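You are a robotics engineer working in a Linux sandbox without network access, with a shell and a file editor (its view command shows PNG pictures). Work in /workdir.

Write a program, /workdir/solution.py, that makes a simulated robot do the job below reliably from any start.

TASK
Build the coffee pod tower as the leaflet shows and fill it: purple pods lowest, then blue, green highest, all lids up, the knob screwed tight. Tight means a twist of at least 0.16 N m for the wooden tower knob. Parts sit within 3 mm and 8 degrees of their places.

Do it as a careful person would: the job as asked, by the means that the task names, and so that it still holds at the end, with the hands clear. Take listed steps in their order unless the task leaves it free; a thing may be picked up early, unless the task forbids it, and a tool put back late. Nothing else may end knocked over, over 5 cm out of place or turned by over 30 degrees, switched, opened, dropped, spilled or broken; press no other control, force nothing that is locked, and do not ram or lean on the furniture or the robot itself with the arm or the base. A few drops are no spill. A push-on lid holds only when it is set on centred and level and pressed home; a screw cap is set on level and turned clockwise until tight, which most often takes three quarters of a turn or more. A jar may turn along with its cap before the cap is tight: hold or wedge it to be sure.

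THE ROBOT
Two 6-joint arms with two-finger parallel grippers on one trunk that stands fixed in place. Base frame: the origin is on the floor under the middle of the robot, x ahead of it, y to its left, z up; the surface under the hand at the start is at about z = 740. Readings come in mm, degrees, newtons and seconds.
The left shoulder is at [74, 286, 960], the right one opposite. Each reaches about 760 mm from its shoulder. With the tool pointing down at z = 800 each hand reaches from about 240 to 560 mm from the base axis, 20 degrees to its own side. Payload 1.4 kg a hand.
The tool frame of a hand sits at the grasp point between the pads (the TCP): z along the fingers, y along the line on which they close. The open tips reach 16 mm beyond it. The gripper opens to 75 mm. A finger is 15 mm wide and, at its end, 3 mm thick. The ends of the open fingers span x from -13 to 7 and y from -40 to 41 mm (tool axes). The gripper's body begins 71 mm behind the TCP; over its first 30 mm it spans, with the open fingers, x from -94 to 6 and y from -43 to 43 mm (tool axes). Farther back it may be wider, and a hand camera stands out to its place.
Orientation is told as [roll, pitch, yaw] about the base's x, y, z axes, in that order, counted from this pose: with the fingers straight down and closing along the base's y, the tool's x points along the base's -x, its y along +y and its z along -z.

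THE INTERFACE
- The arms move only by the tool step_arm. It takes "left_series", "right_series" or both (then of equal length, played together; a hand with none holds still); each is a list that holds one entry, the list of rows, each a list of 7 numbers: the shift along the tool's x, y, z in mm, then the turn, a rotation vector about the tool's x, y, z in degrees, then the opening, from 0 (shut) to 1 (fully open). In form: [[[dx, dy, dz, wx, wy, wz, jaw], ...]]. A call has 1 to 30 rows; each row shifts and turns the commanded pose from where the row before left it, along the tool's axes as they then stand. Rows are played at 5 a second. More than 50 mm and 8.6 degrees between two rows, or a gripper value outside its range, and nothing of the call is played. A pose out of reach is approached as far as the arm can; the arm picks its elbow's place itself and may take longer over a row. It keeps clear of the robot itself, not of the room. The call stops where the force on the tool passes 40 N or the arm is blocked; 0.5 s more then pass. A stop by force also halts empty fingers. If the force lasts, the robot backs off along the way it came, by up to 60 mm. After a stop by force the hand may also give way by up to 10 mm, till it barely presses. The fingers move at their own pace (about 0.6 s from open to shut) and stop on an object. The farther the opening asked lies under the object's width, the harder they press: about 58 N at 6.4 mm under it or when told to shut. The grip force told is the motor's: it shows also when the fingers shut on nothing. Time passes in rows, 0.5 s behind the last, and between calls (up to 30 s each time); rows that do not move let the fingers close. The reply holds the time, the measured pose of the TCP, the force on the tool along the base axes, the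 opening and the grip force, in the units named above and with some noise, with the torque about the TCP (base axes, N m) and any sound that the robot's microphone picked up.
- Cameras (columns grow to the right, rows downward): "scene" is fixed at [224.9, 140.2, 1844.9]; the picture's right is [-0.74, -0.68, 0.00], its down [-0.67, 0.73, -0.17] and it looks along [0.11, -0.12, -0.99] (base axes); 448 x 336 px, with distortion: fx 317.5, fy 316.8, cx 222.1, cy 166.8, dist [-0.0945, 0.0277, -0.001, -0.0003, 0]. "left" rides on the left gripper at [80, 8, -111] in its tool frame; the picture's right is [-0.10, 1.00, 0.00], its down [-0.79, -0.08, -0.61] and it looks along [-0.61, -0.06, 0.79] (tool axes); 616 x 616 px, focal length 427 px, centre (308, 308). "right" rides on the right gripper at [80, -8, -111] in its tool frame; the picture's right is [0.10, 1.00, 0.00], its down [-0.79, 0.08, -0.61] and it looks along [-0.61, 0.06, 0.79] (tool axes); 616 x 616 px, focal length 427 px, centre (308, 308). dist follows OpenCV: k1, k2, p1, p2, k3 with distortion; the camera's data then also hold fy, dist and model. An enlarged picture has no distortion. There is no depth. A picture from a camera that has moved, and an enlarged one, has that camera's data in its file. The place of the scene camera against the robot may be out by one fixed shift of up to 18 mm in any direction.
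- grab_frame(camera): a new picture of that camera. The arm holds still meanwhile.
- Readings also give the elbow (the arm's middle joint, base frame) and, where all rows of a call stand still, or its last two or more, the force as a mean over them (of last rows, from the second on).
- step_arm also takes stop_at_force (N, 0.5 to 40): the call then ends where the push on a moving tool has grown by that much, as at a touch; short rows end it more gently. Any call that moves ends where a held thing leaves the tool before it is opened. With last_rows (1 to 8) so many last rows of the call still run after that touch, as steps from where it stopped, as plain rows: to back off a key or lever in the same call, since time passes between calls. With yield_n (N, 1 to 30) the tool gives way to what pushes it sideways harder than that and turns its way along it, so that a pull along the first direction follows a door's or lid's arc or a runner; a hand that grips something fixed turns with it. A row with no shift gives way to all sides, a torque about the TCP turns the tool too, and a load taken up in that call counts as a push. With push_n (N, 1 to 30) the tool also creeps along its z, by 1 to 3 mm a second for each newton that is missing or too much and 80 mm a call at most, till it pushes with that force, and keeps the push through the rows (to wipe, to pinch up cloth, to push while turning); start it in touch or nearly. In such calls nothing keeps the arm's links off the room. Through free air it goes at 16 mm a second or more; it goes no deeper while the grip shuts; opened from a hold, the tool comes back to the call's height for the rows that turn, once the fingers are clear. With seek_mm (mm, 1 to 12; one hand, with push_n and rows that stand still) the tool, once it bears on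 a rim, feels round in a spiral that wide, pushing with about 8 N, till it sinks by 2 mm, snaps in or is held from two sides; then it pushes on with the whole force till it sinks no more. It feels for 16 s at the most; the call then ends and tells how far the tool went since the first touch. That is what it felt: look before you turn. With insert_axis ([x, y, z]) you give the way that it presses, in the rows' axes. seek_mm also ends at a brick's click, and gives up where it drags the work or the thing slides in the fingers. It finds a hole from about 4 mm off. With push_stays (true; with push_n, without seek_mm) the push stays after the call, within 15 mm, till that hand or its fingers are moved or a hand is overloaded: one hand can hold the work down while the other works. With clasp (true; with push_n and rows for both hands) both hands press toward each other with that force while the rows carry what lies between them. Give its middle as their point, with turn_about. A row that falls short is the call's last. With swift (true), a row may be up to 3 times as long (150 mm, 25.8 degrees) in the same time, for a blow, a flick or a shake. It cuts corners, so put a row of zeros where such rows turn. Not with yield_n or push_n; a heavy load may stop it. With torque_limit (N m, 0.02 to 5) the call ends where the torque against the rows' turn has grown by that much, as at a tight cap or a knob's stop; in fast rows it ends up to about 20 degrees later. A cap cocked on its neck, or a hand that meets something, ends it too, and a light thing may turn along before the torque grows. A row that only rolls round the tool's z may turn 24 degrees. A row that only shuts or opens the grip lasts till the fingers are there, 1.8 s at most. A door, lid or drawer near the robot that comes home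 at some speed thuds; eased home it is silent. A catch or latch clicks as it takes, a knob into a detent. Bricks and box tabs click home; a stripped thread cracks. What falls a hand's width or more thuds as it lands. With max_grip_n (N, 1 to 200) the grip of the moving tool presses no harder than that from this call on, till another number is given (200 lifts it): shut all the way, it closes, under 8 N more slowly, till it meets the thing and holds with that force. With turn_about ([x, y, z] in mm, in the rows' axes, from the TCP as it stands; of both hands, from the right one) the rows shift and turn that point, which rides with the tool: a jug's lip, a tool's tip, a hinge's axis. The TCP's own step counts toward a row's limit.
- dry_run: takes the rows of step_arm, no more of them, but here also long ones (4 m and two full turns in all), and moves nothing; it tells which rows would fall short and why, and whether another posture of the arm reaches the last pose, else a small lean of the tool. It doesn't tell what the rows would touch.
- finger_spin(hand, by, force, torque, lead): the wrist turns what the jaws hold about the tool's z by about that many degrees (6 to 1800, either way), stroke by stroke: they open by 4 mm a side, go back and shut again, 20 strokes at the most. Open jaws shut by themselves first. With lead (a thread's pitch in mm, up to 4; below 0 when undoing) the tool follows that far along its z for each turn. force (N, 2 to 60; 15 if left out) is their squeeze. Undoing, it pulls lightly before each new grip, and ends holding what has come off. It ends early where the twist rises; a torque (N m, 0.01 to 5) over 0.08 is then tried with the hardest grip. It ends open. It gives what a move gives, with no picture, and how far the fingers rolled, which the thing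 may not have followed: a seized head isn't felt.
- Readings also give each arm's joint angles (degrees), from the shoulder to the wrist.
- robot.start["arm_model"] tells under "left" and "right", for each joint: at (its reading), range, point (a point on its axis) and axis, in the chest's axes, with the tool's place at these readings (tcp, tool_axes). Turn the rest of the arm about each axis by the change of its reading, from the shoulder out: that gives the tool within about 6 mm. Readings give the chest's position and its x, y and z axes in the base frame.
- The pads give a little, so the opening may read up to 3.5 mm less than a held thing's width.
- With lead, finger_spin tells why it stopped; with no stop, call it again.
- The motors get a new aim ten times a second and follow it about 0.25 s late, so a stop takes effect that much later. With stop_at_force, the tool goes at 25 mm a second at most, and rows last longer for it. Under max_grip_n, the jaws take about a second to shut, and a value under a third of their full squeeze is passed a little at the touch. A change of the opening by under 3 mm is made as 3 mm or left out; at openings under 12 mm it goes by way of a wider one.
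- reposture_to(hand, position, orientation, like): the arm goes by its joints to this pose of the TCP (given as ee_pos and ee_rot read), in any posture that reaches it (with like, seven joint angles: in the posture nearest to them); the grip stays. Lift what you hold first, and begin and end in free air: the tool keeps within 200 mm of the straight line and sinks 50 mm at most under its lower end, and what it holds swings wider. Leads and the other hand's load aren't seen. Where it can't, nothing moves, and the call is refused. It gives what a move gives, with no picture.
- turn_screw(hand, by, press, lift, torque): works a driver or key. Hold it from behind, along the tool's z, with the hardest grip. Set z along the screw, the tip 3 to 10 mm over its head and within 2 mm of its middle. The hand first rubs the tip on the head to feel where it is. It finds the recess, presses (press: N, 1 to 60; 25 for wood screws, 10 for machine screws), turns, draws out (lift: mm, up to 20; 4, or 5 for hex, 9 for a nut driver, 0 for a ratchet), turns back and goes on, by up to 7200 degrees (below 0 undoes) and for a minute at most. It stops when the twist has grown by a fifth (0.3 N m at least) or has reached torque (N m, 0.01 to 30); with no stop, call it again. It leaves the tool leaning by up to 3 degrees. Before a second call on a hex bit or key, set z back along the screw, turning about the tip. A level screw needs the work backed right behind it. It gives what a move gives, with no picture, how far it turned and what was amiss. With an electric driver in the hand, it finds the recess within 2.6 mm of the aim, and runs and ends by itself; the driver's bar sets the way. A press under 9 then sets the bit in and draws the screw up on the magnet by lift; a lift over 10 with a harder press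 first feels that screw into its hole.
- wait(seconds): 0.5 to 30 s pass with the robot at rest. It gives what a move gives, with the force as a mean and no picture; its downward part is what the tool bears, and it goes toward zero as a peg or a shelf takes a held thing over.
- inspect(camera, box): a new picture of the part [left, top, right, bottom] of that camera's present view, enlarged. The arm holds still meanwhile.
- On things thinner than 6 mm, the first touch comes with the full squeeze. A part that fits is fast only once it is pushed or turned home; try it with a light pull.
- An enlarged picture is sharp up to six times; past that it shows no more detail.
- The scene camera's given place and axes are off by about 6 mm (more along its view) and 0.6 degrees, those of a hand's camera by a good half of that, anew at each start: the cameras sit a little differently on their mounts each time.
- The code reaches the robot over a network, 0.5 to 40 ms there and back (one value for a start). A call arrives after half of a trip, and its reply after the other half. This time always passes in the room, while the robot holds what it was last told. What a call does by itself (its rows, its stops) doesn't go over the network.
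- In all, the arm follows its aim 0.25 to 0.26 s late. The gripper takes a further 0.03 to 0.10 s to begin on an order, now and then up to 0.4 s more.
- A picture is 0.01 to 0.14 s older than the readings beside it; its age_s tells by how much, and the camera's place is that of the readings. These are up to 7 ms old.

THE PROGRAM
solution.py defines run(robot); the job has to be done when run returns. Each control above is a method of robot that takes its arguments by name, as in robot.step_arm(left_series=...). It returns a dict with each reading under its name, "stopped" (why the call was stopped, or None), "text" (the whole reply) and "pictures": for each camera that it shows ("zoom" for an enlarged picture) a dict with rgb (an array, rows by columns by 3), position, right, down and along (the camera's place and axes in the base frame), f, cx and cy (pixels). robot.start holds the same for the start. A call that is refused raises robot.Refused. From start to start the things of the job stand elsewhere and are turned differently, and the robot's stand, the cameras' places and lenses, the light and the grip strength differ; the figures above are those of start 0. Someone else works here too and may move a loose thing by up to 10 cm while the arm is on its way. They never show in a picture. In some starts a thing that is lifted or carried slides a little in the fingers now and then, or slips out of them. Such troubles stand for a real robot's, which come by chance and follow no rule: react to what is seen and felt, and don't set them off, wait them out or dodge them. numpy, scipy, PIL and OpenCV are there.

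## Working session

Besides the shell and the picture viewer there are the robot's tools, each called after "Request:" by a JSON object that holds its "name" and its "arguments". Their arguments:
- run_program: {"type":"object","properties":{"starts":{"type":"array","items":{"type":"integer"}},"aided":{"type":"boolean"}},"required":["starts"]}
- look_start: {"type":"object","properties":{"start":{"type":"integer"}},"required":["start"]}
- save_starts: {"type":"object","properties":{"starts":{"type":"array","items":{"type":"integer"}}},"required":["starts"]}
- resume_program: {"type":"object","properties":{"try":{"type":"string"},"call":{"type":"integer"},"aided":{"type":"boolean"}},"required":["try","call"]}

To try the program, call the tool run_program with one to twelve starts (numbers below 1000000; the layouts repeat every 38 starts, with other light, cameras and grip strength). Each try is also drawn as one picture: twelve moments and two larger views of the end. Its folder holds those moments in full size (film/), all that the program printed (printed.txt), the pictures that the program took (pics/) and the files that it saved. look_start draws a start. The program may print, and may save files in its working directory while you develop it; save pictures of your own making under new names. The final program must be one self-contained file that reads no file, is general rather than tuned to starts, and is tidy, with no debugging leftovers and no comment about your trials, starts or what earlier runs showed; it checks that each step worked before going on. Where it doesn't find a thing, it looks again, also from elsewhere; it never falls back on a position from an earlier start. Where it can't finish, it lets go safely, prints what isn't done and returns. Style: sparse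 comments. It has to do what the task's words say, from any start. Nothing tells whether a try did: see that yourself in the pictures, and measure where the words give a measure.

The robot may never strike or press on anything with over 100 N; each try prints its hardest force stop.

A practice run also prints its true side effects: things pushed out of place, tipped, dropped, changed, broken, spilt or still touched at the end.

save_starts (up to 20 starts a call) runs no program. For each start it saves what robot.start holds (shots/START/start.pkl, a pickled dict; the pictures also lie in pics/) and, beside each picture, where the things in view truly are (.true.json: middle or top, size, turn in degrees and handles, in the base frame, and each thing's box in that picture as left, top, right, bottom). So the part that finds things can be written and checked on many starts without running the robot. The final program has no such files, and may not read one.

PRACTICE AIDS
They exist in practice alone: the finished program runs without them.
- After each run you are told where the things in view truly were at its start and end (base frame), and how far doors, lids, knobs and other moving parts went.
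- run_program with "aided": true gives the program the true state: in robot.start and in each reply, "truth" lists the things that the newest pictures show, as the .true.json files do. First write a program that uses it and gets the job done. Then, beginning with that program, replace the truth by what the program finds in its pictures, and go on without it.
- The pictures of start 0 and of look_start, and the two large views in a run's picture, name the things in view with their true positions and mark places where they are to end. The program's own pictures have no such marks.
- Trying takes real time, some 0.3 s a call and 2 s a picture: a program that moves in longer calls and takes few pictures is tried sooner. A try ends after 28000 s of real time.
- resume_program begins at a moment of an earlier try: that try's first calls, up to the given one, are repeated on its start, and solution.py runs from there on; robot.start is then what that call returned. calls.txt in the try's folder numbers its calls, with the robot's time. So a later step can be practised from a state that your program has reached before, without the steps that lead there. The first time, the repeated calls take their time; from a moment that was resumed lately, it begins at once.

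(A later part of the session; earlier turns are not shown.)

```bash
cd /workdir && cat runs/022_start1/printed.txt | head -16; awk '/TRIAL/{f=1} f' runs/022_start1/spy.txt | sed 's/step_arm l //; s/jaw 0.00 //; s/open [0-9. ]*p/p/' | grep -v follow | cut -c1-150 | head -150
```

```text
shift 0 n [0.951, 0.31, -0.0] e -0.70 held [354.21, 95.24, 981.71] in hand [-27.2, -13.14, 47.81] [0.4 0.1] 53.2 0.52 [('foot', [363.0, 91.0, 851.0], -125.0, 0), ('tier', [362.0, 90.0, 990.0], -126.0, 1)]
shift 80 n [0.997, -0.078, 0.0] e -1.70 held [427.7, 129.77, 982.82] in hand [-26.77, -12.94, 47.08] [ 0.1 -0.1] 53.6 0.45 [('foot', [363.0, 91.0, 851.0], -125.0, 0), ('tier', [436.0, 122.0, 992.0], -126.0, 0)]
shift 0 n [0.95, 0.312, -0.0] e -0.10 held [354.9, 95.64, 980.97] in hand [-27.08, -13.08, 47.77] [ 0.3 -0.1] 53.9 0.48 [('foot', [363.0, 91.0, 851.0], -125.0, 0), ('tier', [363.0, 90.0, 990.0], -125.0, 0)]
shift -80 n [0.742, 0.671, -0.0] e 0.90 held [283.61, 61.47, 983.95] in hand [-26.99, -13.04, 47.79] [0.3 0.3] 53.6 0.51 [('foot', [363.0, 91.0, 851.0], -125.0, 0), ('tier', [291.0, 56.0, 992.0], -126.0, 0)]
shift 0 n [0.952, 0.305, -0.0] e 0.10 held [355.47, 94.79, 981.97] in hand [-27.05, -13.07, 47.85] [0.6 0. ] 53.7 0.52 [('foot', [363.0, 91.0, 851.0], -125.0, 0), ('tier', [363.0, 88.0, 991.0], -126.0, 1)]
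twist 50 n [0.378, 0.926, -0.0] e -0.50 held [354.55, 95.18, 982.72] in hand [-27.0, -13.48, 48.04] [0.5 0. ] 14.6 0.55 [('foot', [363.0, 91.0, 851.0], -125.0, 0), ('tier', [363.0, 91.0, 991.0], -76.0, 1)]
twist 0 n [0.953, 0.303, -0.0] e -0.50 held [354.68, 96.55, 983.41] in hand [-26.73, -13.06, 47.83] [ 0.7 -0.5] 53.8 0.5 [('foot', [363.0, 91.0, 851.0], -125.0, 0), ('tier', [363.0, 91.0, 992.0], -126.0, 1)]
twist -40 n [0.926, -0.378, 0.0] e -0.70 held [355.32, 96.45, 982.09] in hand [-26.65, -13.14, 48.15] [-0.2 -1.1] 15.0 0.52 [('foot', [363.0, 91.0, 851.0], -125.0, 0), ('tier', [362.0, 90.0, 993.0], -166.0, 1)]
twist 0 n [0.952, 0.305, -0.0] e -0.10 held [355.53, 95.76, 985.31] in hand [-26.66, -13.05, 47.96] [ 0.  -0.2] 53.9 0.52 [('foot', [363.0, 91.0, 851.0], -125.0, 0), ('tier', [363.0, 89.0, 994.0], -126.0, 0)]
shift [-1.3  3.   0. ] out -3.2810620715796097
before n [0.951, 0.31, -0.0] e 0.10 held [353.12, 98.62, 981.17] in hand [-26.51, -13.13, 47.82] [ 0.9 -0.3] 53.7 0.47 [('foot', [363.0, 91.0, 851.0], -125.0, 0), ('tier', [361.0, 92.0, 990.0], -126.0, 1)]
trial 0 0 0 left 1000.5 goal moved -0.03321775345928671 -0.009243415006033196 at 0.5174888662102237 0.4499549187489005
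before n [0.95, 0.311, -0.0] e -0.10 held [352.7, 98.65, 981.4] in hand [-25.91, -13.53, 47.61] [ 1.  -0.8] 51.7 0.43 [('foot', [363.0, 91.0, 851.0], -125.0, 0), ('tier', [361.0, 92.0, 990.0], -126.0, 1)]
trial -2.5 0 0 left 1000.0 goal moved 0.34913566535251717 1.2294444840663503 at 1.732533474702852 1.2589138852240223
before n [0.952, 0.308, -0.0] e 3.90 held [353.07, 99.16, 980.73] in hand [-25.57, -13.51, 48.02] [ 1.  -1.4] 51.6 0.45 [('foot', [365.0, 93.0, 851.0], -122.0, 0), ('tier', [361.0, 92.0, 989.0], -126.0, 2)]
trial 0 2.5 0 left 7.9 goal moved -0.011839917416684033 -0.004422434410489662 at 0.3787661418025792 0.9027997161706102
## TRIAL 0 0 0
313 rows 1 [-0.2 -0.9 -1.1 -1.  -0.3 -0.8]  t 439.1 F [2.7, 0.3, 1.8] T -0.01 p [ 344.6  151.6 1003.8] 
## > sink ([343.3 150.3 985.2], R)
314 rows 1 [ 5.1 -0.8  5.4  0.1 -0.   0.1]  t 439.9 F [-1.9, 0.0, -2.2] T 0.01 p [342.9 151.  997.3] 
315 rows 1 [ 3.2  0.1  3.6 -0.  -0.1 -0. ]  t 440.6 F [2.9, 1.2, 1.1] T -0.02 p [343.  150.1 993.8] 
316 rows 1 [ 2.5  0.3  2.3  0.1  0.  -0. ]  t 441.3 F [0.2, -0.3, 1.5] T 0.02 p [343.  150.9 990.1] 
317 rows 1 [ 1.6  0.   1.9  0.  -0.  -0. ]  t 442.0 F [0.5, -0.5, 0.6] T 0.0 p [342.9 150.6 987.6] 
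318 rows 1 [ 1.6  0.2  1.9  0.  -0.  -0. ]  t 442.7 F [-2.4, 0.3, -0.9] T 0.02 p [343.4 150.5 985.4] 
## < sink 0.18
## > sink ([343.3 150.3 972.2], R)
319 rows 1 [ 3.7  0.   3.7  0.1  0.  -0. ]  t 443.4 F [0.5, -0.3, 0.6] T 0.0 p [342.9 150.6 979.6] 
320 rows 1 [ 2.   0.2  2.2  0.  -0.  -0. ]  t 444.1 F [-0.2, -0.2, -0.1] T -0.01 p [343.4 149.5 978.3] 
321 rows 1 [ 1.8  0.1  1.7  0.   0.  -0. ]  t 444.9 F [0.1, 0.0, -0.7] T -0.02 p [343.6 150.2 975. ] 
322 rows 1 [ 1.9 -0.1  1.6  0.1 -0.  -0. ]  t 445.6 F [0.7, -0.4, 1.4] T -0.02 p [343.  149.7 972.1] 
## < sink -0.07
## > slide (936.18, 4)
323 rows 1 [ 2.9  0.3  2.7 -0.   0.1  0. ]  t 446.3 F [2.3, 0.2, 0.5] T -0.03 p [343.5 149.7 968.4] 
324 rows 1 [ 3.   0.1  2.7 -0.   0.1  0. ]  t 447.0 F [0.5, 0.4, 0.2] T -0.04 p [342.9 150.4 964.1] 
325 rows 1 [2.8 0.2 2.9 0.  0.  0.1]  t 447.7 F [-0.5, 0.3, 0.4] T -0.01 p [344.3 150.5 961. ] 
326 rows 1 [ 2.9 -0.2  2.8 -0.   0.  -0. ]  t 448.4 F [-0.4, -0.5, 0.8] T 0.03 p [344.4 149.6 957.9] 
327 rows 1 [ 3.1 -0.1  2.6 -0.1  0.1 -0. ]  t 449.1 F [0.1, 0.2, 0.6] T -0.03 p [343.9 149.3 953. ] 
328 rows 1 [ 3.1  0.1  2.6 -0.1  0.1 -0. ]  t 449.8 F [-1.6, -0.2, 0.2] T 0.03 p [344.3 149.9 949.2] 
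329 rows 1 [ 3.  -0.1  2.7 -0.   0.1 -0. ]  t 450.6 F [0.5, 0.6, -0.3] T 0.01 p [343.8 149.3 945.2] 
330 rows 1 [ 2.8  0.1  2.3 -0.1  0.1 -0. ]  t 451.3 F [0.7, -0.3, 0.8] T 0.02 p [343.6 149.3 941.6] 
331 rows 1 [ 2.   0.1  1.6 -0.1  0.1 -0. ]  t 452.0 F [2.2, 0.1, 0.3] T -0.01 p [343.2 148.8 938.9] 
332 rows 1 [ 2.   0.3  1.5  0.   0.1 -0. ]  t 452.7 F [-1.4, -0.2, -1.5] T 0.02 p [343.5 149.4 937.3] 
333 rows 1 [ 2.   0.2  1.6  0.1  0.1 -0. ]  t 453.4 F [-0.6, -0.3, 0.2] T 0.02 p [344.  149.9 934.8] 
## < slide -1.37
## > slide (881.18, 15)
334 rows 2 [10.6  0.4 10.6  0.   0.   0. ]  t 454.3 F [0.3, -0.8, 0.3] T -0.01 p [343.8 149.8 919.7] 
335 rows 2 [10.6  0.4 10.6  0.   0.   0. ]  t 455.2 F [0.1, -0.3, 0.4] T 0.01 p [343.9 150.  904.6] 
336 rows 2 [ 6.6  0.2  6.6 -0.  -0.   0.1]  t 456.1 F [-0.5, -0.4, 0.3] T 0.02 p [343.6 149.7 895.1] 
337 rows 1 [ 4.   0.2  3.8 -0.  -0.   0.1]  t 456.8 F [-3.1, -1.6, -0.6] T 0.01 p [344.2 150.1 889.8] 
338 rows 1 [ 2.5 -0.1  2.4 -0.   0.  -0.1]  t 457.6 F [3.0, -1.1, -0.1] T -0.04 p [344.1 150.1 885.7] 
339 rows 1 [ 1.9 -0.1  1.7  0.   0.  -0. ]  t 458.3 F [0.2, -0.2, -0.5] T 0.01 p [343.9 150.1 883.4] 
340 rows 1 [ 1.9 -0.1  1.7  0.   0.1 -0. ]  t 459.0 F [-0.4, -1.0, 1.4] T -0.03 p [343.9 150.1 881.7] 
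## < slide 0.49
341 rows 2 [-8.3 -0.8 -8.6  0.   0.  -0. ]  t 459.9 F [1.1, -1.1, -3.1] T 0.04 p [344.3 150.2 888.7] 
342 rows 2 [-8.5 -0.6 -8.5 -0.  -0.  -0. ]  t 460.8 F [1.0, -1.6, -4.8] T 0.04 p [344.  150.  900.5] 
343 rows 2 [-8.6 -0.6 -8.4 -0.  -0.  -0. ]  t 461.7 F [1.7, -1.8, -5.1] T -0.03 p [343.7 148.9 912. ] 
344 rows 2 [-8.5 -0.2 -8.4 -0.  -0.  -0. ]  t 462.6 F [1.4, -0.3, -3.0] T 0.01 p [344.  149.7 923.5] 
345 rows 2 [-8.5 -0.2 -8.4 -0.  -0.1 -0. ]  t 463.5 F [0.8, -0.8, -2.5] T 0.05 p [344.  150.1 935.3] 
346 rows 2 [-8.7 -0.4 -8.3 -0.  -0.1 -0. ]  t 464.5 F [1.7, 0.0, -2.3] T 0.04 p [344.1 149.6 947.7] 
347 rows 2 [-8.6 -0.1 -8.4 -0.  -0.1 -0. ]  t 465.4 F [-0.3, -0.4, -2.8] T 0.04 p [344.3 149.6 959.7] 
348 rows 2 [-8.5 -0.5 -8.4 -0.  -0.1  0. ]  t 466.3 F [-2.7, -0.7, -3.5] T 0.03 p [342.3 151.  970.6] 
349 rows 2 [-8.9 -0.6 -8.1  0.  -0.1  0.1]  t 467.2 F [0.6, -0.1, -2.6] T -0.02 p [341.3 149.5 982.9] 
350 rows 2 [-8.9  0.5 -8.2 -0.1 -0.2  0.1]  t 468.1 F [-0.4, -0.6, -2.6] T 0.01 p [342.3 150.6 995. ] 
351 rows 2 [ 1.3  0.3 -0.8  1.4  1.2  0.5]  t 469.0 F [-0.3, -0.6, -2.6] T 0.0 p [341.7 151.7 997.8] 
352 rows 1 [-2.8  0.8 -1.   0.1 -0.5  0.2]  t 469.7 F [-2.8, 0.0, -2.9] T 0.07 p [342.6 151.2 999.5] 
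353 rows 1 [-1.8  0.4 -0.6 -0.2 -0.3  0.2]  t 470.5 F [-0.6, -0.8, -2.0] T 0.05 p [ 343.2  150.6 1000.9] 
354 rows 1 [-0.9  0.3 -0.3 -0.1 -0.2  0.1]  t 471.2 F [-0.7, 0.3, -1.0] T 0.01 p [ 343.6  150.1 1001.3] 
355 rows 1 [0. 0. 0. 0. 0. 0.]  t 471.9 F [0.0, 0.3, -0.6] T -0.01 p [ 343.6  150.1 1001.2] 
356 grab_frame l rows 0  {'camera': 'left'}
## view 12 [ -27.8  321.5 1002.3  -37.2  -40.3]
## < post ([ 1.   0.3 -0. ], -0.10)
## TRIAL -2.5 0 0
357 rows 1 [ 1.6 -2.6 -2.9 -2.4 -0.8 -2.2]  t 472.7 F [1.4, -1.2, 0.0] T -0.01 p [ 341.7  152.4 1002.9] 
## > sink ([340.7 151.9 985. ], R)
358 rows 1 [ 5.2 -0.4  4.9 -0.1 -0.2  0. ]  t 473.4 F [1.4, 0.4, -0.2] T -0.08 p [340.1 152.4 995.3] 
359 rows 1 [ 2.7  0.2  3.1 -0.1 -0.1  0.1]  t 474.1 F [0.5, 0.1, -0.8] T -0.01 p [340.7 152.2 992.1] 
360 rows 1 [ 1.9 -0.   2.  -0.  -0.1  0.1]  t 474.8 F [0.5, 0.1, 0.6] T 0.01 p [340.7 152.  990.2] 
361 rows 1 [ 1.8  0.   1.8 -0.  -0.   0.1]  t 475.5 F [2.2, -0.4, 0.5] T -0.02 p [340.2 151.3 986.1] 
362 rows 1 [ 1.9  0.4  1.6 -0.1  0.  -0. ]  t 476.2 F [1.5, 0.2, 0.9] T 0.04 p [340.8 152.6 984.4] 
## < sink -0.64
363 rows 1 [-0.2 -0.2  0.2  0.   0.   0. ]  t 476.9 F [0.3, -1.2, -0.4] T -0.01 p [340.6 152.4 984.3] 
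364 rows 1 [-0.2 -0.1  0.2 -0.  -0.   0. ]  t 477.6 F [-0.2, 0.1, 0.0] T -0.01 p [340.8 151.6 984. ] 
## > sink ([340.7 151.9 972. ], R)
365 rows 1 [ 3.6  0.1  3.2  0.   0.1 -0. ]  t 478.4 F [1.0, -0.8, -0.4] T 0.03 p [341.  151.6 980.4] 
366 rows 1 [ 2.6  0.   2.2 -0.   0.1 -0.1]  t 479.1 F [0.8, 0.2, 0.1] T 0.01 p [340.6 151.4 977.5] 
367 rows 1 [ 1.9  0.2  1.6  0.1  0.  -0.1]  t 479.8 F [2.7, -0.1, 0.4] T -0.02 p [340.3 151.1 975.3] 
368 rows 1 [ 2.   0.5  1.5  0.1  0.1 -0.1]  t 480.5 F [0.2, 0.2, -0.5] T 0.04 p [341.  151.9 973.6] 
369 rows 1 [ 1.9 -0.1  1.7  0.1  0.1 -0.1]  t 481.2 F [0.1, -0.2, 0.5] T 0.01 p [341.  151.7 971.3] 
## < sink -0.68
## > slide (935.99, 4)
370 rows 1 [ 2.9  0.1  2.7  0.1  0.  -0.1]  t 481.9 F [3.6, 0.5, 0.6] T -0.04 p [340.8 150.8 966.5] 
371 rows 1 [ 0.7  1.3  1.3 -0.  -0.   0. ]  t 482.6 F [0.4, -0.2, 0.3] T -0.03 p [341.3 152.3 965.1] 
372 rows 1 [ 2.7  0.3  2.9 -0.  -0.   0.1]  t 483.3 F [-0.6, -0.1, -0.2] T -0.01 p [341.6 151.8 962.6] 
373 rows 1 [ 2.9  0.3  2.8 -0.   0.   0. ]  t 484.1 F [-0.3, -1.3, 0.7] T 0.01 p [342.8 150.  959.5] 
374 rows 1 [ 3.3  0.2  2.4 -0.1  0.2 -0. ]  t 484.8 F [-1.1, -0.3, -0.1] T 0.02 p [342.4 149.7 956. ] 
375 rows 1 [ 3.3  0.4  2.4 -0.1  0.2 -0. ]  t 485.6 F [-0.5, 0.3, -3.1] T -0.08 p [342.3 149.1 952. ] 
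376 rows 1 [ 3.4  0.5  2.3 -0.1  0.2 -0.1]  t 486.3 F [0.5, -0.9, -0.2] T 0.01 p [342.6 149.9 948.9] 
377 rows 1 [ 3.3  0.3  2.4 -0.1  0.2 -0.1]  t 487.1 F [-3.1, -0.7, -0.7] T -0.01 p [342.7 150.  944.9] 
378 rows 1 [ 3.   0.2  2.1 -0.1  0.2 -0.1]  t 487.8 F [0.0, -0.7, 0.3] T -0.01 p [342.5 149.7 942.4] 
379 rows 1 [ 2.3  0.3  1.4 -0.1  0.2 -0.1]  t 488.5 F [0.8, -1.7, 0.3] T 0.0 p [342.7 149.9 940.1] 
380 rows 1 [ 2.2  0.2  1.4 -0.   0.2 -0.1]  t 489.2 F [0.4, -0.1, 0.2] T -0.05 p [342.5 149.8 937.3] 
381 rows 1 [ 2.2  0.3  1.4 -0.1  0.2 -0.1]  t 489.9 F [-0.9, -1.1, 1.0] T -0.04 p [342.7 150.1 936.6] 
382 rows 1 [-1.3 -0.1 -1.3  0.   0.  -0. ]  t 490.7 F [-0.6, -1.4, -0.9] T -0.06 p [342.7 150.2 936.8] 
## < slide 0.59
## > slide (880.99, 15)
383 rows 2 [10.8  0.6 10.5 -0.1  0.2 -0.1]  t 491.6 F [-0.1, -2.7, 1.3] T -0.09 p [342.5 150.3 922.8] 
384 rows 2 [10.7  0.7 10.6 -0.1  0.1 -0. ]  t 492.5 F [0.0, -1.6, 0.5] T -0.04 p [342.7 150.2 906.4] 
385 rows 2 [ 7.4  0.5  7.  -0.2  0.   0. ]  t 493.4 F [-0.7, -1.1, 0.6] T -0.04 p [342.8 150.3 897. ] 
386 rows 1 [ 4.8  0.3  4.3 -0.1  0.1  0. ]  t 494.1 F [-0.1, -1.3, 0.2] T -0.03 p [342.9 150.6 890.1] 
387 rows 1 [ 2.9  0.1  2.3 -0.1  0.1 -0. ]  t 494.8 F [1.0, -1.4, 0.4] T -0.06 p [342.8 150.6 887.6] 
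388 rows 1 [ 2.2  0.1  1.6 -0.1  0.2 -0.1]  t 495.6 F [-1.2, -1.6, 0.1] T -0.09 p [342.8 150.7 885.3] 
389 rows 1 [ 2.   0.1  1.5 -0.1  0.1 -0. ]  t 496.3 F [-0.2, -2.4, 0.8] T -0.08 p [342.8 150.8 883.3] 
390 rows 1 [ 2.   0.1  1.5 -0.1  0.1 -0. ]  t 497.0 F [0.4, -1.6, 1.4] T -0.08 p [342.6 150.9 881. ] 
## < slide -0.01
391 rows 2 [-8.  -0.5 -9.  -0.1  0.1 -0. ]  t 497.9 F [3.5, -3.9, -5.2] T 0.06 p [343.7 152.2 883.2] 
392 rows 2 [-8.8 -0.7 -8.2  0.  -0.1  0. ]  t 498.8 F [1.4, -4.1, -4.6] T 0.06 p [344.3 152.5 895.6] 
393 rows 2 [-8.9 -1.2 -8.1  0.2 -0.2 -0. ]  t 499.7 F [-1.2, -2.2, -6.0] T 0.04 p [343.9 152.1 909.3] 
394 rows 2 [-8.6 -1.4 -8.4  0.3 -0.2 -0.1]  t 500.6 F [2.2, -2.7, -5.1] T 0.06 p [343.5 152.2 919.8] 
395 rows 2 [-9.  -0.9 -8.   0.3 -0.1 -0. ]  t 501.6 F [1.6, -3.1, -4.5] T 0.06 p [343.6 152.  932.1] 
396 rows 2 [-9.1 -1.  -7.9  0.3 -0.1 -0. ]  t 502.5 F [-1.1, -2.3, -5.6] T 0.01 p [343.7 151.8 943.3] 
397 rows 2 [-8.9 -1.5 -8.1  0.2 -0.2 -0. ]  t 503.4 F [0.7, -2.4, -5.2] T 0.06 p [343.8 151.8 955.7] 
398 rows 2 [-9.2 -1.3 -7.8  0.2 -0.2  0. ]  t 504.3 F [1.3, -1.2, -3.0] T 0.03 p [341.8 151.9 966.3] 
399 rows 2 [-9.5 -0.6 -7.6  0.1 -0.3  0.1]  t 505.2 F [-1.6, -0.7, -2.8] T 0.0 p [341.2 151.5 977.3] 
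400 rows 2 [-9.3 -0.8 -7.8  0.1 -0.2  0.2]  t 506.1 F [-0.3, 0.6, -1.0] T 0.08 p [338.4 150.9 987.8] 
401 rows 2 [-9.5  0.4 -7.7 -0.  -0.4  0.3]  t 507.0 F [-1.2, 0.0, -1.7] T 0.02 p [ 339.8  150.4 1000.8] 
402 rows 2 [5.2 2.4 4.2 2.5 1.4 2.2]  t 508.0 F [-1.8, 0.2, -2.7] T -0.01 p [341.2 151.1 997.2] 
403 rows 1 [-2.9  1.1 -1.3 -0.  -0.4  0.3]  t 508.7 F [-1.5, -0.5, -1.5] T 0.02 p [342.7 150.6 999.9] 
404 rows 1 [-1.4  0.6 -0.6 -0.  -0.4  0.2]  t 509.4 F [-1.0, -0.2, -1.0] T 0.0 p [ 343.   150.6 1000.2] 
405 rows 1 [-1.3  0.4 -0.6 -0.1 -0.4  0.1]  t 510.1 F [-0.6, -0.2, -2.9] T 0.07 p [ 344.1  150.7 1001.1] 
406 rows 1 [0. 0. 0. 0. 0. 0.]  t 510.8 F [0.0, -0.2, -1.5] T 0.0 p [ 344.   150.6 1001.1] 
407 grab_frame l rows 0  {'camera': 'left'}
## view 13 [ -27.8  321.5 1002.3  -37.2  -40.3]
## < post ([ 1.   0.3 -0. ], 3.90)
## TRIAL 0 2.5 0
408 rows 1 [-0.5  4.  -1.2 -2.4 -1.3 -2.1]  t 511.7 F [1.2, -0.9, 0.7] T -0.03 p [ 348.3  151.8 1003.8] 
## > sink ([347.8 152.1 985. ], R)
409 rows 1 [ 5.6 -0.   5.  -0.2  0.  -0. ]  t 512.5 F [3.5, 0.5, 1.7] T -0.07 p [346.8 151.9 996.5] 
410 rows 1 [ 3.2  0.6  3.2 -0.1 -0.  -0.1]  t 513.2 F [-0.2, 0.7, -0.7] T -0.02 p [347.3 152.4 991.8] 
411 rows 1 [ 1.8  0.2  2.  -0.  -0.  -0.1]  t 513.9 F [-2.0, 1.8, -2.4] T -0.04 p [347.2 153.1 989.6] 
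412 rows 1 [ 1.4  0.   2.1 -0.  -0.1 -0.1]  t 514.6 F [0.0, 0.1, 0.2] T -0.02 p [347.9 152.5 988.5] 
413 rows 1 [ 1.8  0.   1.7  0.   0.  -0. ]  t 515.3 F [-2.6, 0.3, -2.1] T -0.08 p [347.2 152.  986.1] 
414 rows 1 [ 1.8  0.3  1.8 -0.   0.  -0.1]  t 516.0 F [-1.6, 0.3, -1.1] T -0.03 p [347.9 152.6 983.5] 
## < sink -1.46
415 rows 1 [-0.1 -0.2  0.2  0.1  0.  -0. ]  t 516.7 F [0.3, -0.4, 0.2] T 0.0 p [347.8 152.5 983.5] 
## > sink ([347.8 152.1 972. ], R)
416 rows 1 [ 3.2  0.   3.3  0.   0.  -0. ]  t 517.4 F [-0.1, 1.4, 1.4] T -0.07 p [348.6 151.1 981.2] 
417 rows 1 [ 3.1  0.   2.1  0.1  0.2 -0.1]  t 518.2 F [-1.2, 2.1, 4.0] T -0.11 p [348.6 151.4 980.8] 
418 rows 1 [ 2.6  0.1  2.4  0.   0.1 -0. ]  t 518.9 F [-3.2, 1.5, 0.4] T -0.03 p [348.9 152.4 979.9] 
419 rows 1 [-4.3 -0.2 -4.1  0.   0.  -0. ]  t 519.6 F [-3.8, 0.8, -0.6] T -0.01 p [348.7 152.1 980.1] 
## < sink 7.91
420 rows 2 [-8.1 -1.3 -8.8  0.   0.2 -0. ]  t 520.5 F [-0.9, 0.3, -2.2] T -0.03 p [346.4 152.3 987.7] 
421 rows 2 [-8.6 -0.3 -8.4 -0.   0.   0.1]  t 521.4 F [-0.4, 0.0, -2.4] T 0.02 p [346.5 152.2 998.4] 
422 rows 2 [ 3.2 -5.5  0.6  2.5  2.   2. ]  t 522.3 F [-1.5, 0.3, -2.4] T 0.02 p [341.5 152.8 997.5] 
423 rows 1 [-3.4  0.6 -0.7  0.1 -0.5  0.3]  t 523.0 F [0.5, 1.1, -1.0] T 0.0 p [342.7 151.1 999.5] 
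424 rows 1 [-1.8  0.4 -0.6 -0.  -0.4  0.1]  t 523.8 F [-1.0, -0.1, -2.3] T 0.02 p [ 343.4  150.6 1001. ] 
425 rows 1 [-0.9  0.2 -0.3 -0.1 -0.2  0. ]  t 524.5 F [-1.3, -0.7, -2.6] T -0.02 p [ 343.9  150.2 1001.5] 
426 rows 1 [0. 0. 0. 0. 0. 0.]  t 525.2 F [0.5, 0.4, -0.7] T 0.03 p [ 343.9  150.2 1001.4] 
427 grab_frame l rows 0  {'camera': 'left'}
## view 14 [ -27.8  321.5 1002.3  -37.2  -40.3]
## < post ([ 1.   0.3 -0. ], 2.50)
## TRIAL 0 0 5
428 rows 2 [-0.1 -5.  -1.1 -5.5 -0.9 -5.9]  t 526.2 F [2.3, 0.1, 0.9] T -0.02 p [ 339.5  148.2 1002.7] 
## > sink ([340.  149.  984.8], R)
429 rows 1 [ 5.3  0.6  4.7 -0.2 -0.2  0.1]  t 526.9 F [0.8, -0.8, 0.1] T 0.0 p [339.1 149.5 994.7] 
430 rows 1 [ 2.5  0.3  3.  -0.1 -0.1  0.1]  t 527.6 F [-1.9, 1.0, -0.9] T 0.03 p [340.1 149.6 991.1] 
431 rows 1 [ 1.7 -0.2  1.9  0.  -0.   0.1]  t 528.3 F [0.7, -0.4, -0.5] T -0.02 p [339.6 148.4 989.3] 
```

```bash
cd /workdir && wc -l src/*.py && cat mk.sh res.py && cat src/a_kin.py src/b_arm.py
```

```text
    97 src/a_kin.py
   170 src/b_arm.py
   232 src/c_plan.py
     1 src/cal.py
   310 src/d_see.py
    98 src/dbg.py
    37 src/dev.py
    24 src/e1.py
    24 src/e2.py
    51 src/e3.py
    51 src/e3b.py
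    24 src/e4.py
    14 src/e5.py
    37 src/e6.py
    33 src/e7.py
    34 src/e8.py
    45 src/e9.py
   221 src/e_map.py
   547 src/f_job.py
     4 src/state.py
  2054 total
#!/bin/bash
cd /workdir; cat src/a_kin.py src/b_arm.py src/c_plan.py src/d_see.py src/e_map.py src/f_job.py "$@" > solution.py; python -m py_compile solution.py
"""python res.py RUN STATE [extra files]: builds solution.py that resumes from this state."""
import pickle,sys,glob,base64,subprocess,zlib,os
run=glob.glob(f'/workdir/runs/{sys.argv[1]}*')[0]
st=pickle.load(open(run+'/states.pkl','rb'))[int(sys.argv[2])] if os.path.exists(run+'/states.pkl') else pickle.load(open(run+'/log.pkl','rb'))[1][int(sys.argv[2])]
st['ground']={k:v for k,v in st['ground'].items() if k!='points'}
if os.environ.get('NEWCAL'):
    X=pickle.load(open('view/cal.pkl','rb'))[0]
    for a in st['arms']: a['x']=X[a['name']]
open('src/state.py','w').write(f"import base64, zlib\nSTATE = pickle.loads(zlib.decompress(base64.b64decode({base64.b64encode(zlib.compress(pickle.dumps(st)))!r})))\nJob.__init__ = lambda self, robot: restore(self, robot, STATE)\nJob.work = resume\n")
subprocess.run(['./mk.sh','src/dbg.py','src/state.py',*sys.argv[3:]]); print(os.path.basename(run),'call',st['n'],st['step'])
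from collections import Counter, namedtuple

import cv2
import numpy as np
from scipy.optimize import least_squares
from scipy.sparse.csgraph import dijkstra
from scipy.spatial.transform import Rotation as Rot

rad, deg, norm = np.radians, np.degrees, np.linalg.norm
UP = np.array([0., 0., 1.])
DOWN = np.diag([-1., 1., -1.])
LOW, HIGH = rad([-140, -88, -60, -178, -88, -118]), rad([140, 118, 85, -2, 88, 118])
UPPER, FORE, BEND, LINK = 264., np.hypot(245, 60), np.arctan2(245, 60), 74.
HAND = np.array([-44., 0., -166.3])


def turn(axis, angle):
    angle = np.asarray(angle, float)
    i, j = (axis + 1) % 3, (axis + 2) % 3
    R = np.zeros(angle.shape + (3, 3))
    R[..., axis, axis] = 1
    R[..., i, i] = R[..., j, j] = np.cos(angle)
    R[..., j, i] = np.sin(angle)
    R[..., i, j] = -np.sin(angle)
    return R


def spin(vector):
    return Rot.from_rotvec(vector, degrees=True).as_matrix()


def unspin(R):
    return Rot.from_matrix(R).as_rotvec(degrees=True)


def aim(yaw, tilt=0.):
    """Tool axes with a level closing line; a negative tilt points the fingers outward."""
    return turn(2, rad(yaw)) @ turn(1, rad(tilt)) @ DOWN


def heading(angle):
    angle = rad(angle)[..., None]
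    return np.cos(angle) * [1, 0, 0] + np.sin(angle) * [0, 1, 0]


def bearing(v):
    return deg(np.arctan2(v[..., 1], v[..., 0]))


def wrap(angle, period=360.):
    return (angle + period / 2) % period - period / 2


def at(p, z):
    return np.array([p[0], p[1], z], float)


def apart(a, b):
    return norm(np.asarray(a)[..., :2] - np.asarray(b)[..., :2], axis=-1)


def forward(base, q):
    """Tool pose, the points of joints 2 to 5 and the wrist's axes."""
    a, b, c, d, e, g = np.moveaxis(q, -1, 0)
    out = heading(deg(a))

    def lean(t):
        return np.sin(t)[..., None] * out + np.cos(t)[..., None] * UP

    shoulder = base + 20 * out
    elbow = shoulder + UPPER * lean(b)
    knuckle = elbow + FORE * lean(b + c + BEND)
    wrist = knuckle - LINK * lean(b + c + d)
    W = turn(2, a) @ turn(1, b + c + d) @ turn(0, e)
    R = W @ turn(2, g)
    return wrist + R @ HAND, R @ DOWN, np.stack([shoulder, elbow, knuckle, wrist], -2), W


def inverse(base, p, R):
    R = R @ DOWN
    w = p - R @ HAND - base
    a = np.arctan2(w[..., 1], w[..., 0])
    M = turn(2, -a) @ R
    s = np.arctan2(M[..., 0, 2], M[..., 2, 2])
    e = -np.arcsin(np.clip(M[..., 1, 2], -1, 1))
    g = np.arctan2(M[..., 1, 0], M[..., 1, 1])
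    r = np.hypot(w[..., 0], w[..., 1]) - 20 + LINK * np.sin(s)
    z = w[..., 2] + LINK * np.cos(s)
    with np.errstate(invalid='ignore'):
        k = np.arccos((r * r + z * z - UPPER ** 2 - FORE ** 2) / (2 * UPPER * FORE))
    b = np.arctan2(r, z) - np.arctan2(FORE * np.sin(k), UPPER + FORE * np.cos(k))
    return np.stack([a, b, k - BEND, s - b - k + BEND, e, g], -1)


def slack(q):
    """Degrees left to the nearest joint limit."""
    return np.nan_to_num(deg(np.minimum(q - LOW, HIGH - q)).min(-1), nan=-99.)


class Trouble(Exception):
    pass


class Arm:
    # Joint offsets, base shift, base tilt, camera shift, camera turn, sag of joints 2 to 5.
    PRIOR = np.array([0] * 6 + [3.5, 0, -2, 0, -1, 0] + [0] * 6 + [.16, -.18, 1.15, 1.4])
    SPREAD = np.array([1.5, 1.5, 1.5, 1.5, 4, 4, 4, 5, 4, .5, .8, .3, 3, 3, 3, .4, .4, .4, .1, .1, .25, .4])

    def __init__(self, robot, name):
        self.robot, self.name, self.reply = robot, name, robot.start
        points = robot.start['arm_model'][name]['point']
        self.base = np.array(robot.start['chest position']) + [points[0][0], points[0][1], points[1][2]]
        self.side = np.sign(self.base[1])
        self.x = self.PRIOR.copy()
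        self.sent = self.read()
        self.goal = self.joints()
        picture, (p, R) = robot.start['pictures'][name], self.sent
        axes = np.array([picture[key] for key in ('right', 'down', 'along')]).T
        self.mount = R.T @ (picture['position'] - p), spin(unspin(R.T @ axes))
        self.jaw = 1.
        self.lag = np.zeros(6)
        self.load = None
        self.fitted = False

    def read(self):
        R = Rot.from_euler('xyz', self.reply[self.name + '_ee_rot'], degrees=True).as_matrix() @ DOWN
        return np.array(self.reply[self.name + '_ee_pos'], float), R

    def joints(self):
        return inverse(self.base, *self.read())

    def opening(self):
        return self.reply[self.name + '_opening']

    def force(self):
        return np.array(self.reply[self.name + '_force'])

    def bend(self, q, x):
        """True minus read joint angles."""
        p, R, points, W = forward(self.base, q + rad(x[:6]))
        lever = (p + R @ [-35, 0, -120])[..., None, :] - points
        pitch = heading(deg(q[..., 0]) + 90)
        axes = np.stack([pitch, pitch, pitch, W[..., 0]], -2)
        moment = (np.cross(lever, -UP) * axes).sum(-1) / 100
        extra = np.zeros(q.shape)
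        extra[..., 1:5] = moment * x[18:22]
        return rad(x[:6] + extra)

    def tool(self, q=None, x=None):
        """Where the tool truly is at the read joint angles q."""
        q = self.joints() if q is None else q
        x = self.x if x is None else x
        p, R = forward(self.base, q + self.bend(q, x))[:2]
        B = spin(x[9:12])
        return (p - self.base) @ B.T + self.base + x[6:9], B @ R

    def solve(self, p, R):
        B = spin(self.x[9:12])
        q = inverse(self.base, (p - self.base - self.x[6:9]) @ B + self.base, B.T @ R)
        return q - self.bend(q - rad(self.x[:6]), self.x)

    def lens(self, x=None):
        """The camera's place and axes in the tool's frame."""
        x = self.x if x is None else x
        return self.mount[0] + x[12:15], spin(x[15:18]) @ self.mount[1]

    def eye(self, q=None, x=None):
        (p, R), (shift, axes) = self.tool(q, x), self.lens(x)
        return p + R @ shift, R @ axes

    def play(self, path, rest=0, **options):
        """Sends the arm through the joint angles in path."""
        rows, (p0, R0) = [], self.sent
        for q in path:
            if slack(q) < 0:
                raise Trouble('a pose is out of reach')
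            p, R = forward(self.base, q + self.lag)[:2]
            shift, twist = p - p0, unspin(R0.T @ R)
            n = int(max(norm(shift) / 48, norm(twist) / 8.4)) + 1
            for k in range(n):
                rows.append([*((R0 @ spin(twist * k / n)).T @ shift / n).tolist(), *(twist / n).tolist(), self.jaw])
            p0, R0 = p, R
        rows += [[0.] * 6 + [self.jaw]] * rest
        for k in range(0, len(rows), 30):
            self.reply = self.robot.step_arm(**{self.name + '_series': [rows[k:k + 30]]}, **options)
            why = self.reply['stopped'] or ('out of reach' in self.reply['text'] and 'out of reach')
            if why:
                self.anchor()
                raise Trouble(why)
        self.sent = p0, R0
        if len(path):
            self.goal = path[-1]

    def anchor(self):
        """Gives the arm its present pose outright, so that the commanded pose is known again."""
        self.sent, self.goal, self.lag = self.read(), self.joints(), np.zeros(6)
        if 'commanded pose is now the measured' in self.reply.get('text', ''):
            return
        told = {key: self.reply[f'{self.name}_{key}'] for key in ('ee_pos', 'ee_rot', 'joint angles')}
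        self.reply = self.robot.reposture_to(hand=self.name, position=told['ee_pos'], orientation=told['ee_rot'], like=told['joint angles'])

    def go(self, p, R, step=25.):
        p0, R0 = self.tool(self.goal)
        twist = unspin(R0.T @ R)
        t = np.linspace(0, 1, int(max(norm(p - p0) / step, norm(twist) / (step / 4))) + 2)[1:, None]
        self.play(self.solve(p0 + t * (p - p0), R0 @ spin(t * twist)))

    def steer(self, p, R, gain=.55):
        """Works off part of what friction and weight leave between this pose and the readings."""
        self.lag = self.lag + gain * np.nan_to_num(self.solve(p, R) - self.joints())

    def trim(self, within=.5, height=False, tries=6):
        p, R = self.tool(self.goal)
        for _ in range(tries):
            now, axes = self.tool()
            wanted = p if height else at(p, now[2])
            if norm(wanted - now) < within and norm(unspin(R.T @ axes)) < 1.3 * within:
                break
            self.steer(wanted, R)
            self.play([self.goal])

    def sink(self, p, R, longest=20., push=7.):
        """Lowers the tool down the vertical through p till it is there or held up; returns the height left."""
        z, pushed = self.tool(self.goal)[0][2], -5.
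        now = self.tool()[0]
        while now[2] - p[2] > .8 and pushed < push:
            step = np.clip((now[2] - p[2]) / 2.5, 2.5, longest)
            self.steer(at(p, now[2]), R, .5 if pushed <= 0 else .1)
            z -= step
            self.go(at(p, z), R, 8)
            before, now = now, self.tool()[0]
            gained = before[2] - now[2]
            pushed = 0 if gained > .45 * step else pushed + step - gained
        if pushed > 0:
            self.go(at(p, z + pushed), R)
        return now[2] - p[2]

    def slide(self, z, longest):
        """Lowers a threaded load, giving way to what pushes it sideways; returns the height left."""
        (p, R), now, pushed = self.tool(self.goal), self.tool()[0], 0.
        while now[2] - z > .8 and pushed < 8:
            force = self.force()
            side = norm(force[:2])
            strained = side > 3.5 or force[2] > 4
            if strained:
                step = 1.5
                p = p + at(force, 0) / max(2.8, side / 1.5)
            else:
                step = np.clip((now[2] - z) / 2.5, 2.5, longest)
                self.steer(at(p, now[2]), R, .3)
            p = p - step * UP
            self.go(p, R, 8)
            before, now = now, self.tool()[0]
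            gained = before[2] - now[2]
            pushed = 0 if gained > .45 * step and self.force()[2] < 4 else max(pushed + step - gained, 0)
        if pushed > 0:
            self.go(p + pushed * UP, R)
        return now[2] - z

    def grip(self, width, force=None):
        self.jaw = float(np.clip(width / 75., 0, 1))
        for _ in range(4):
            before = self.opening()
            self.play([], rest=2, **({} if force is None else {'max_grip_n': force}))
            if abs(self.opening() - before) < .4 or abs(self.opening() - width) < 2:
                break
        return self.opening()
```

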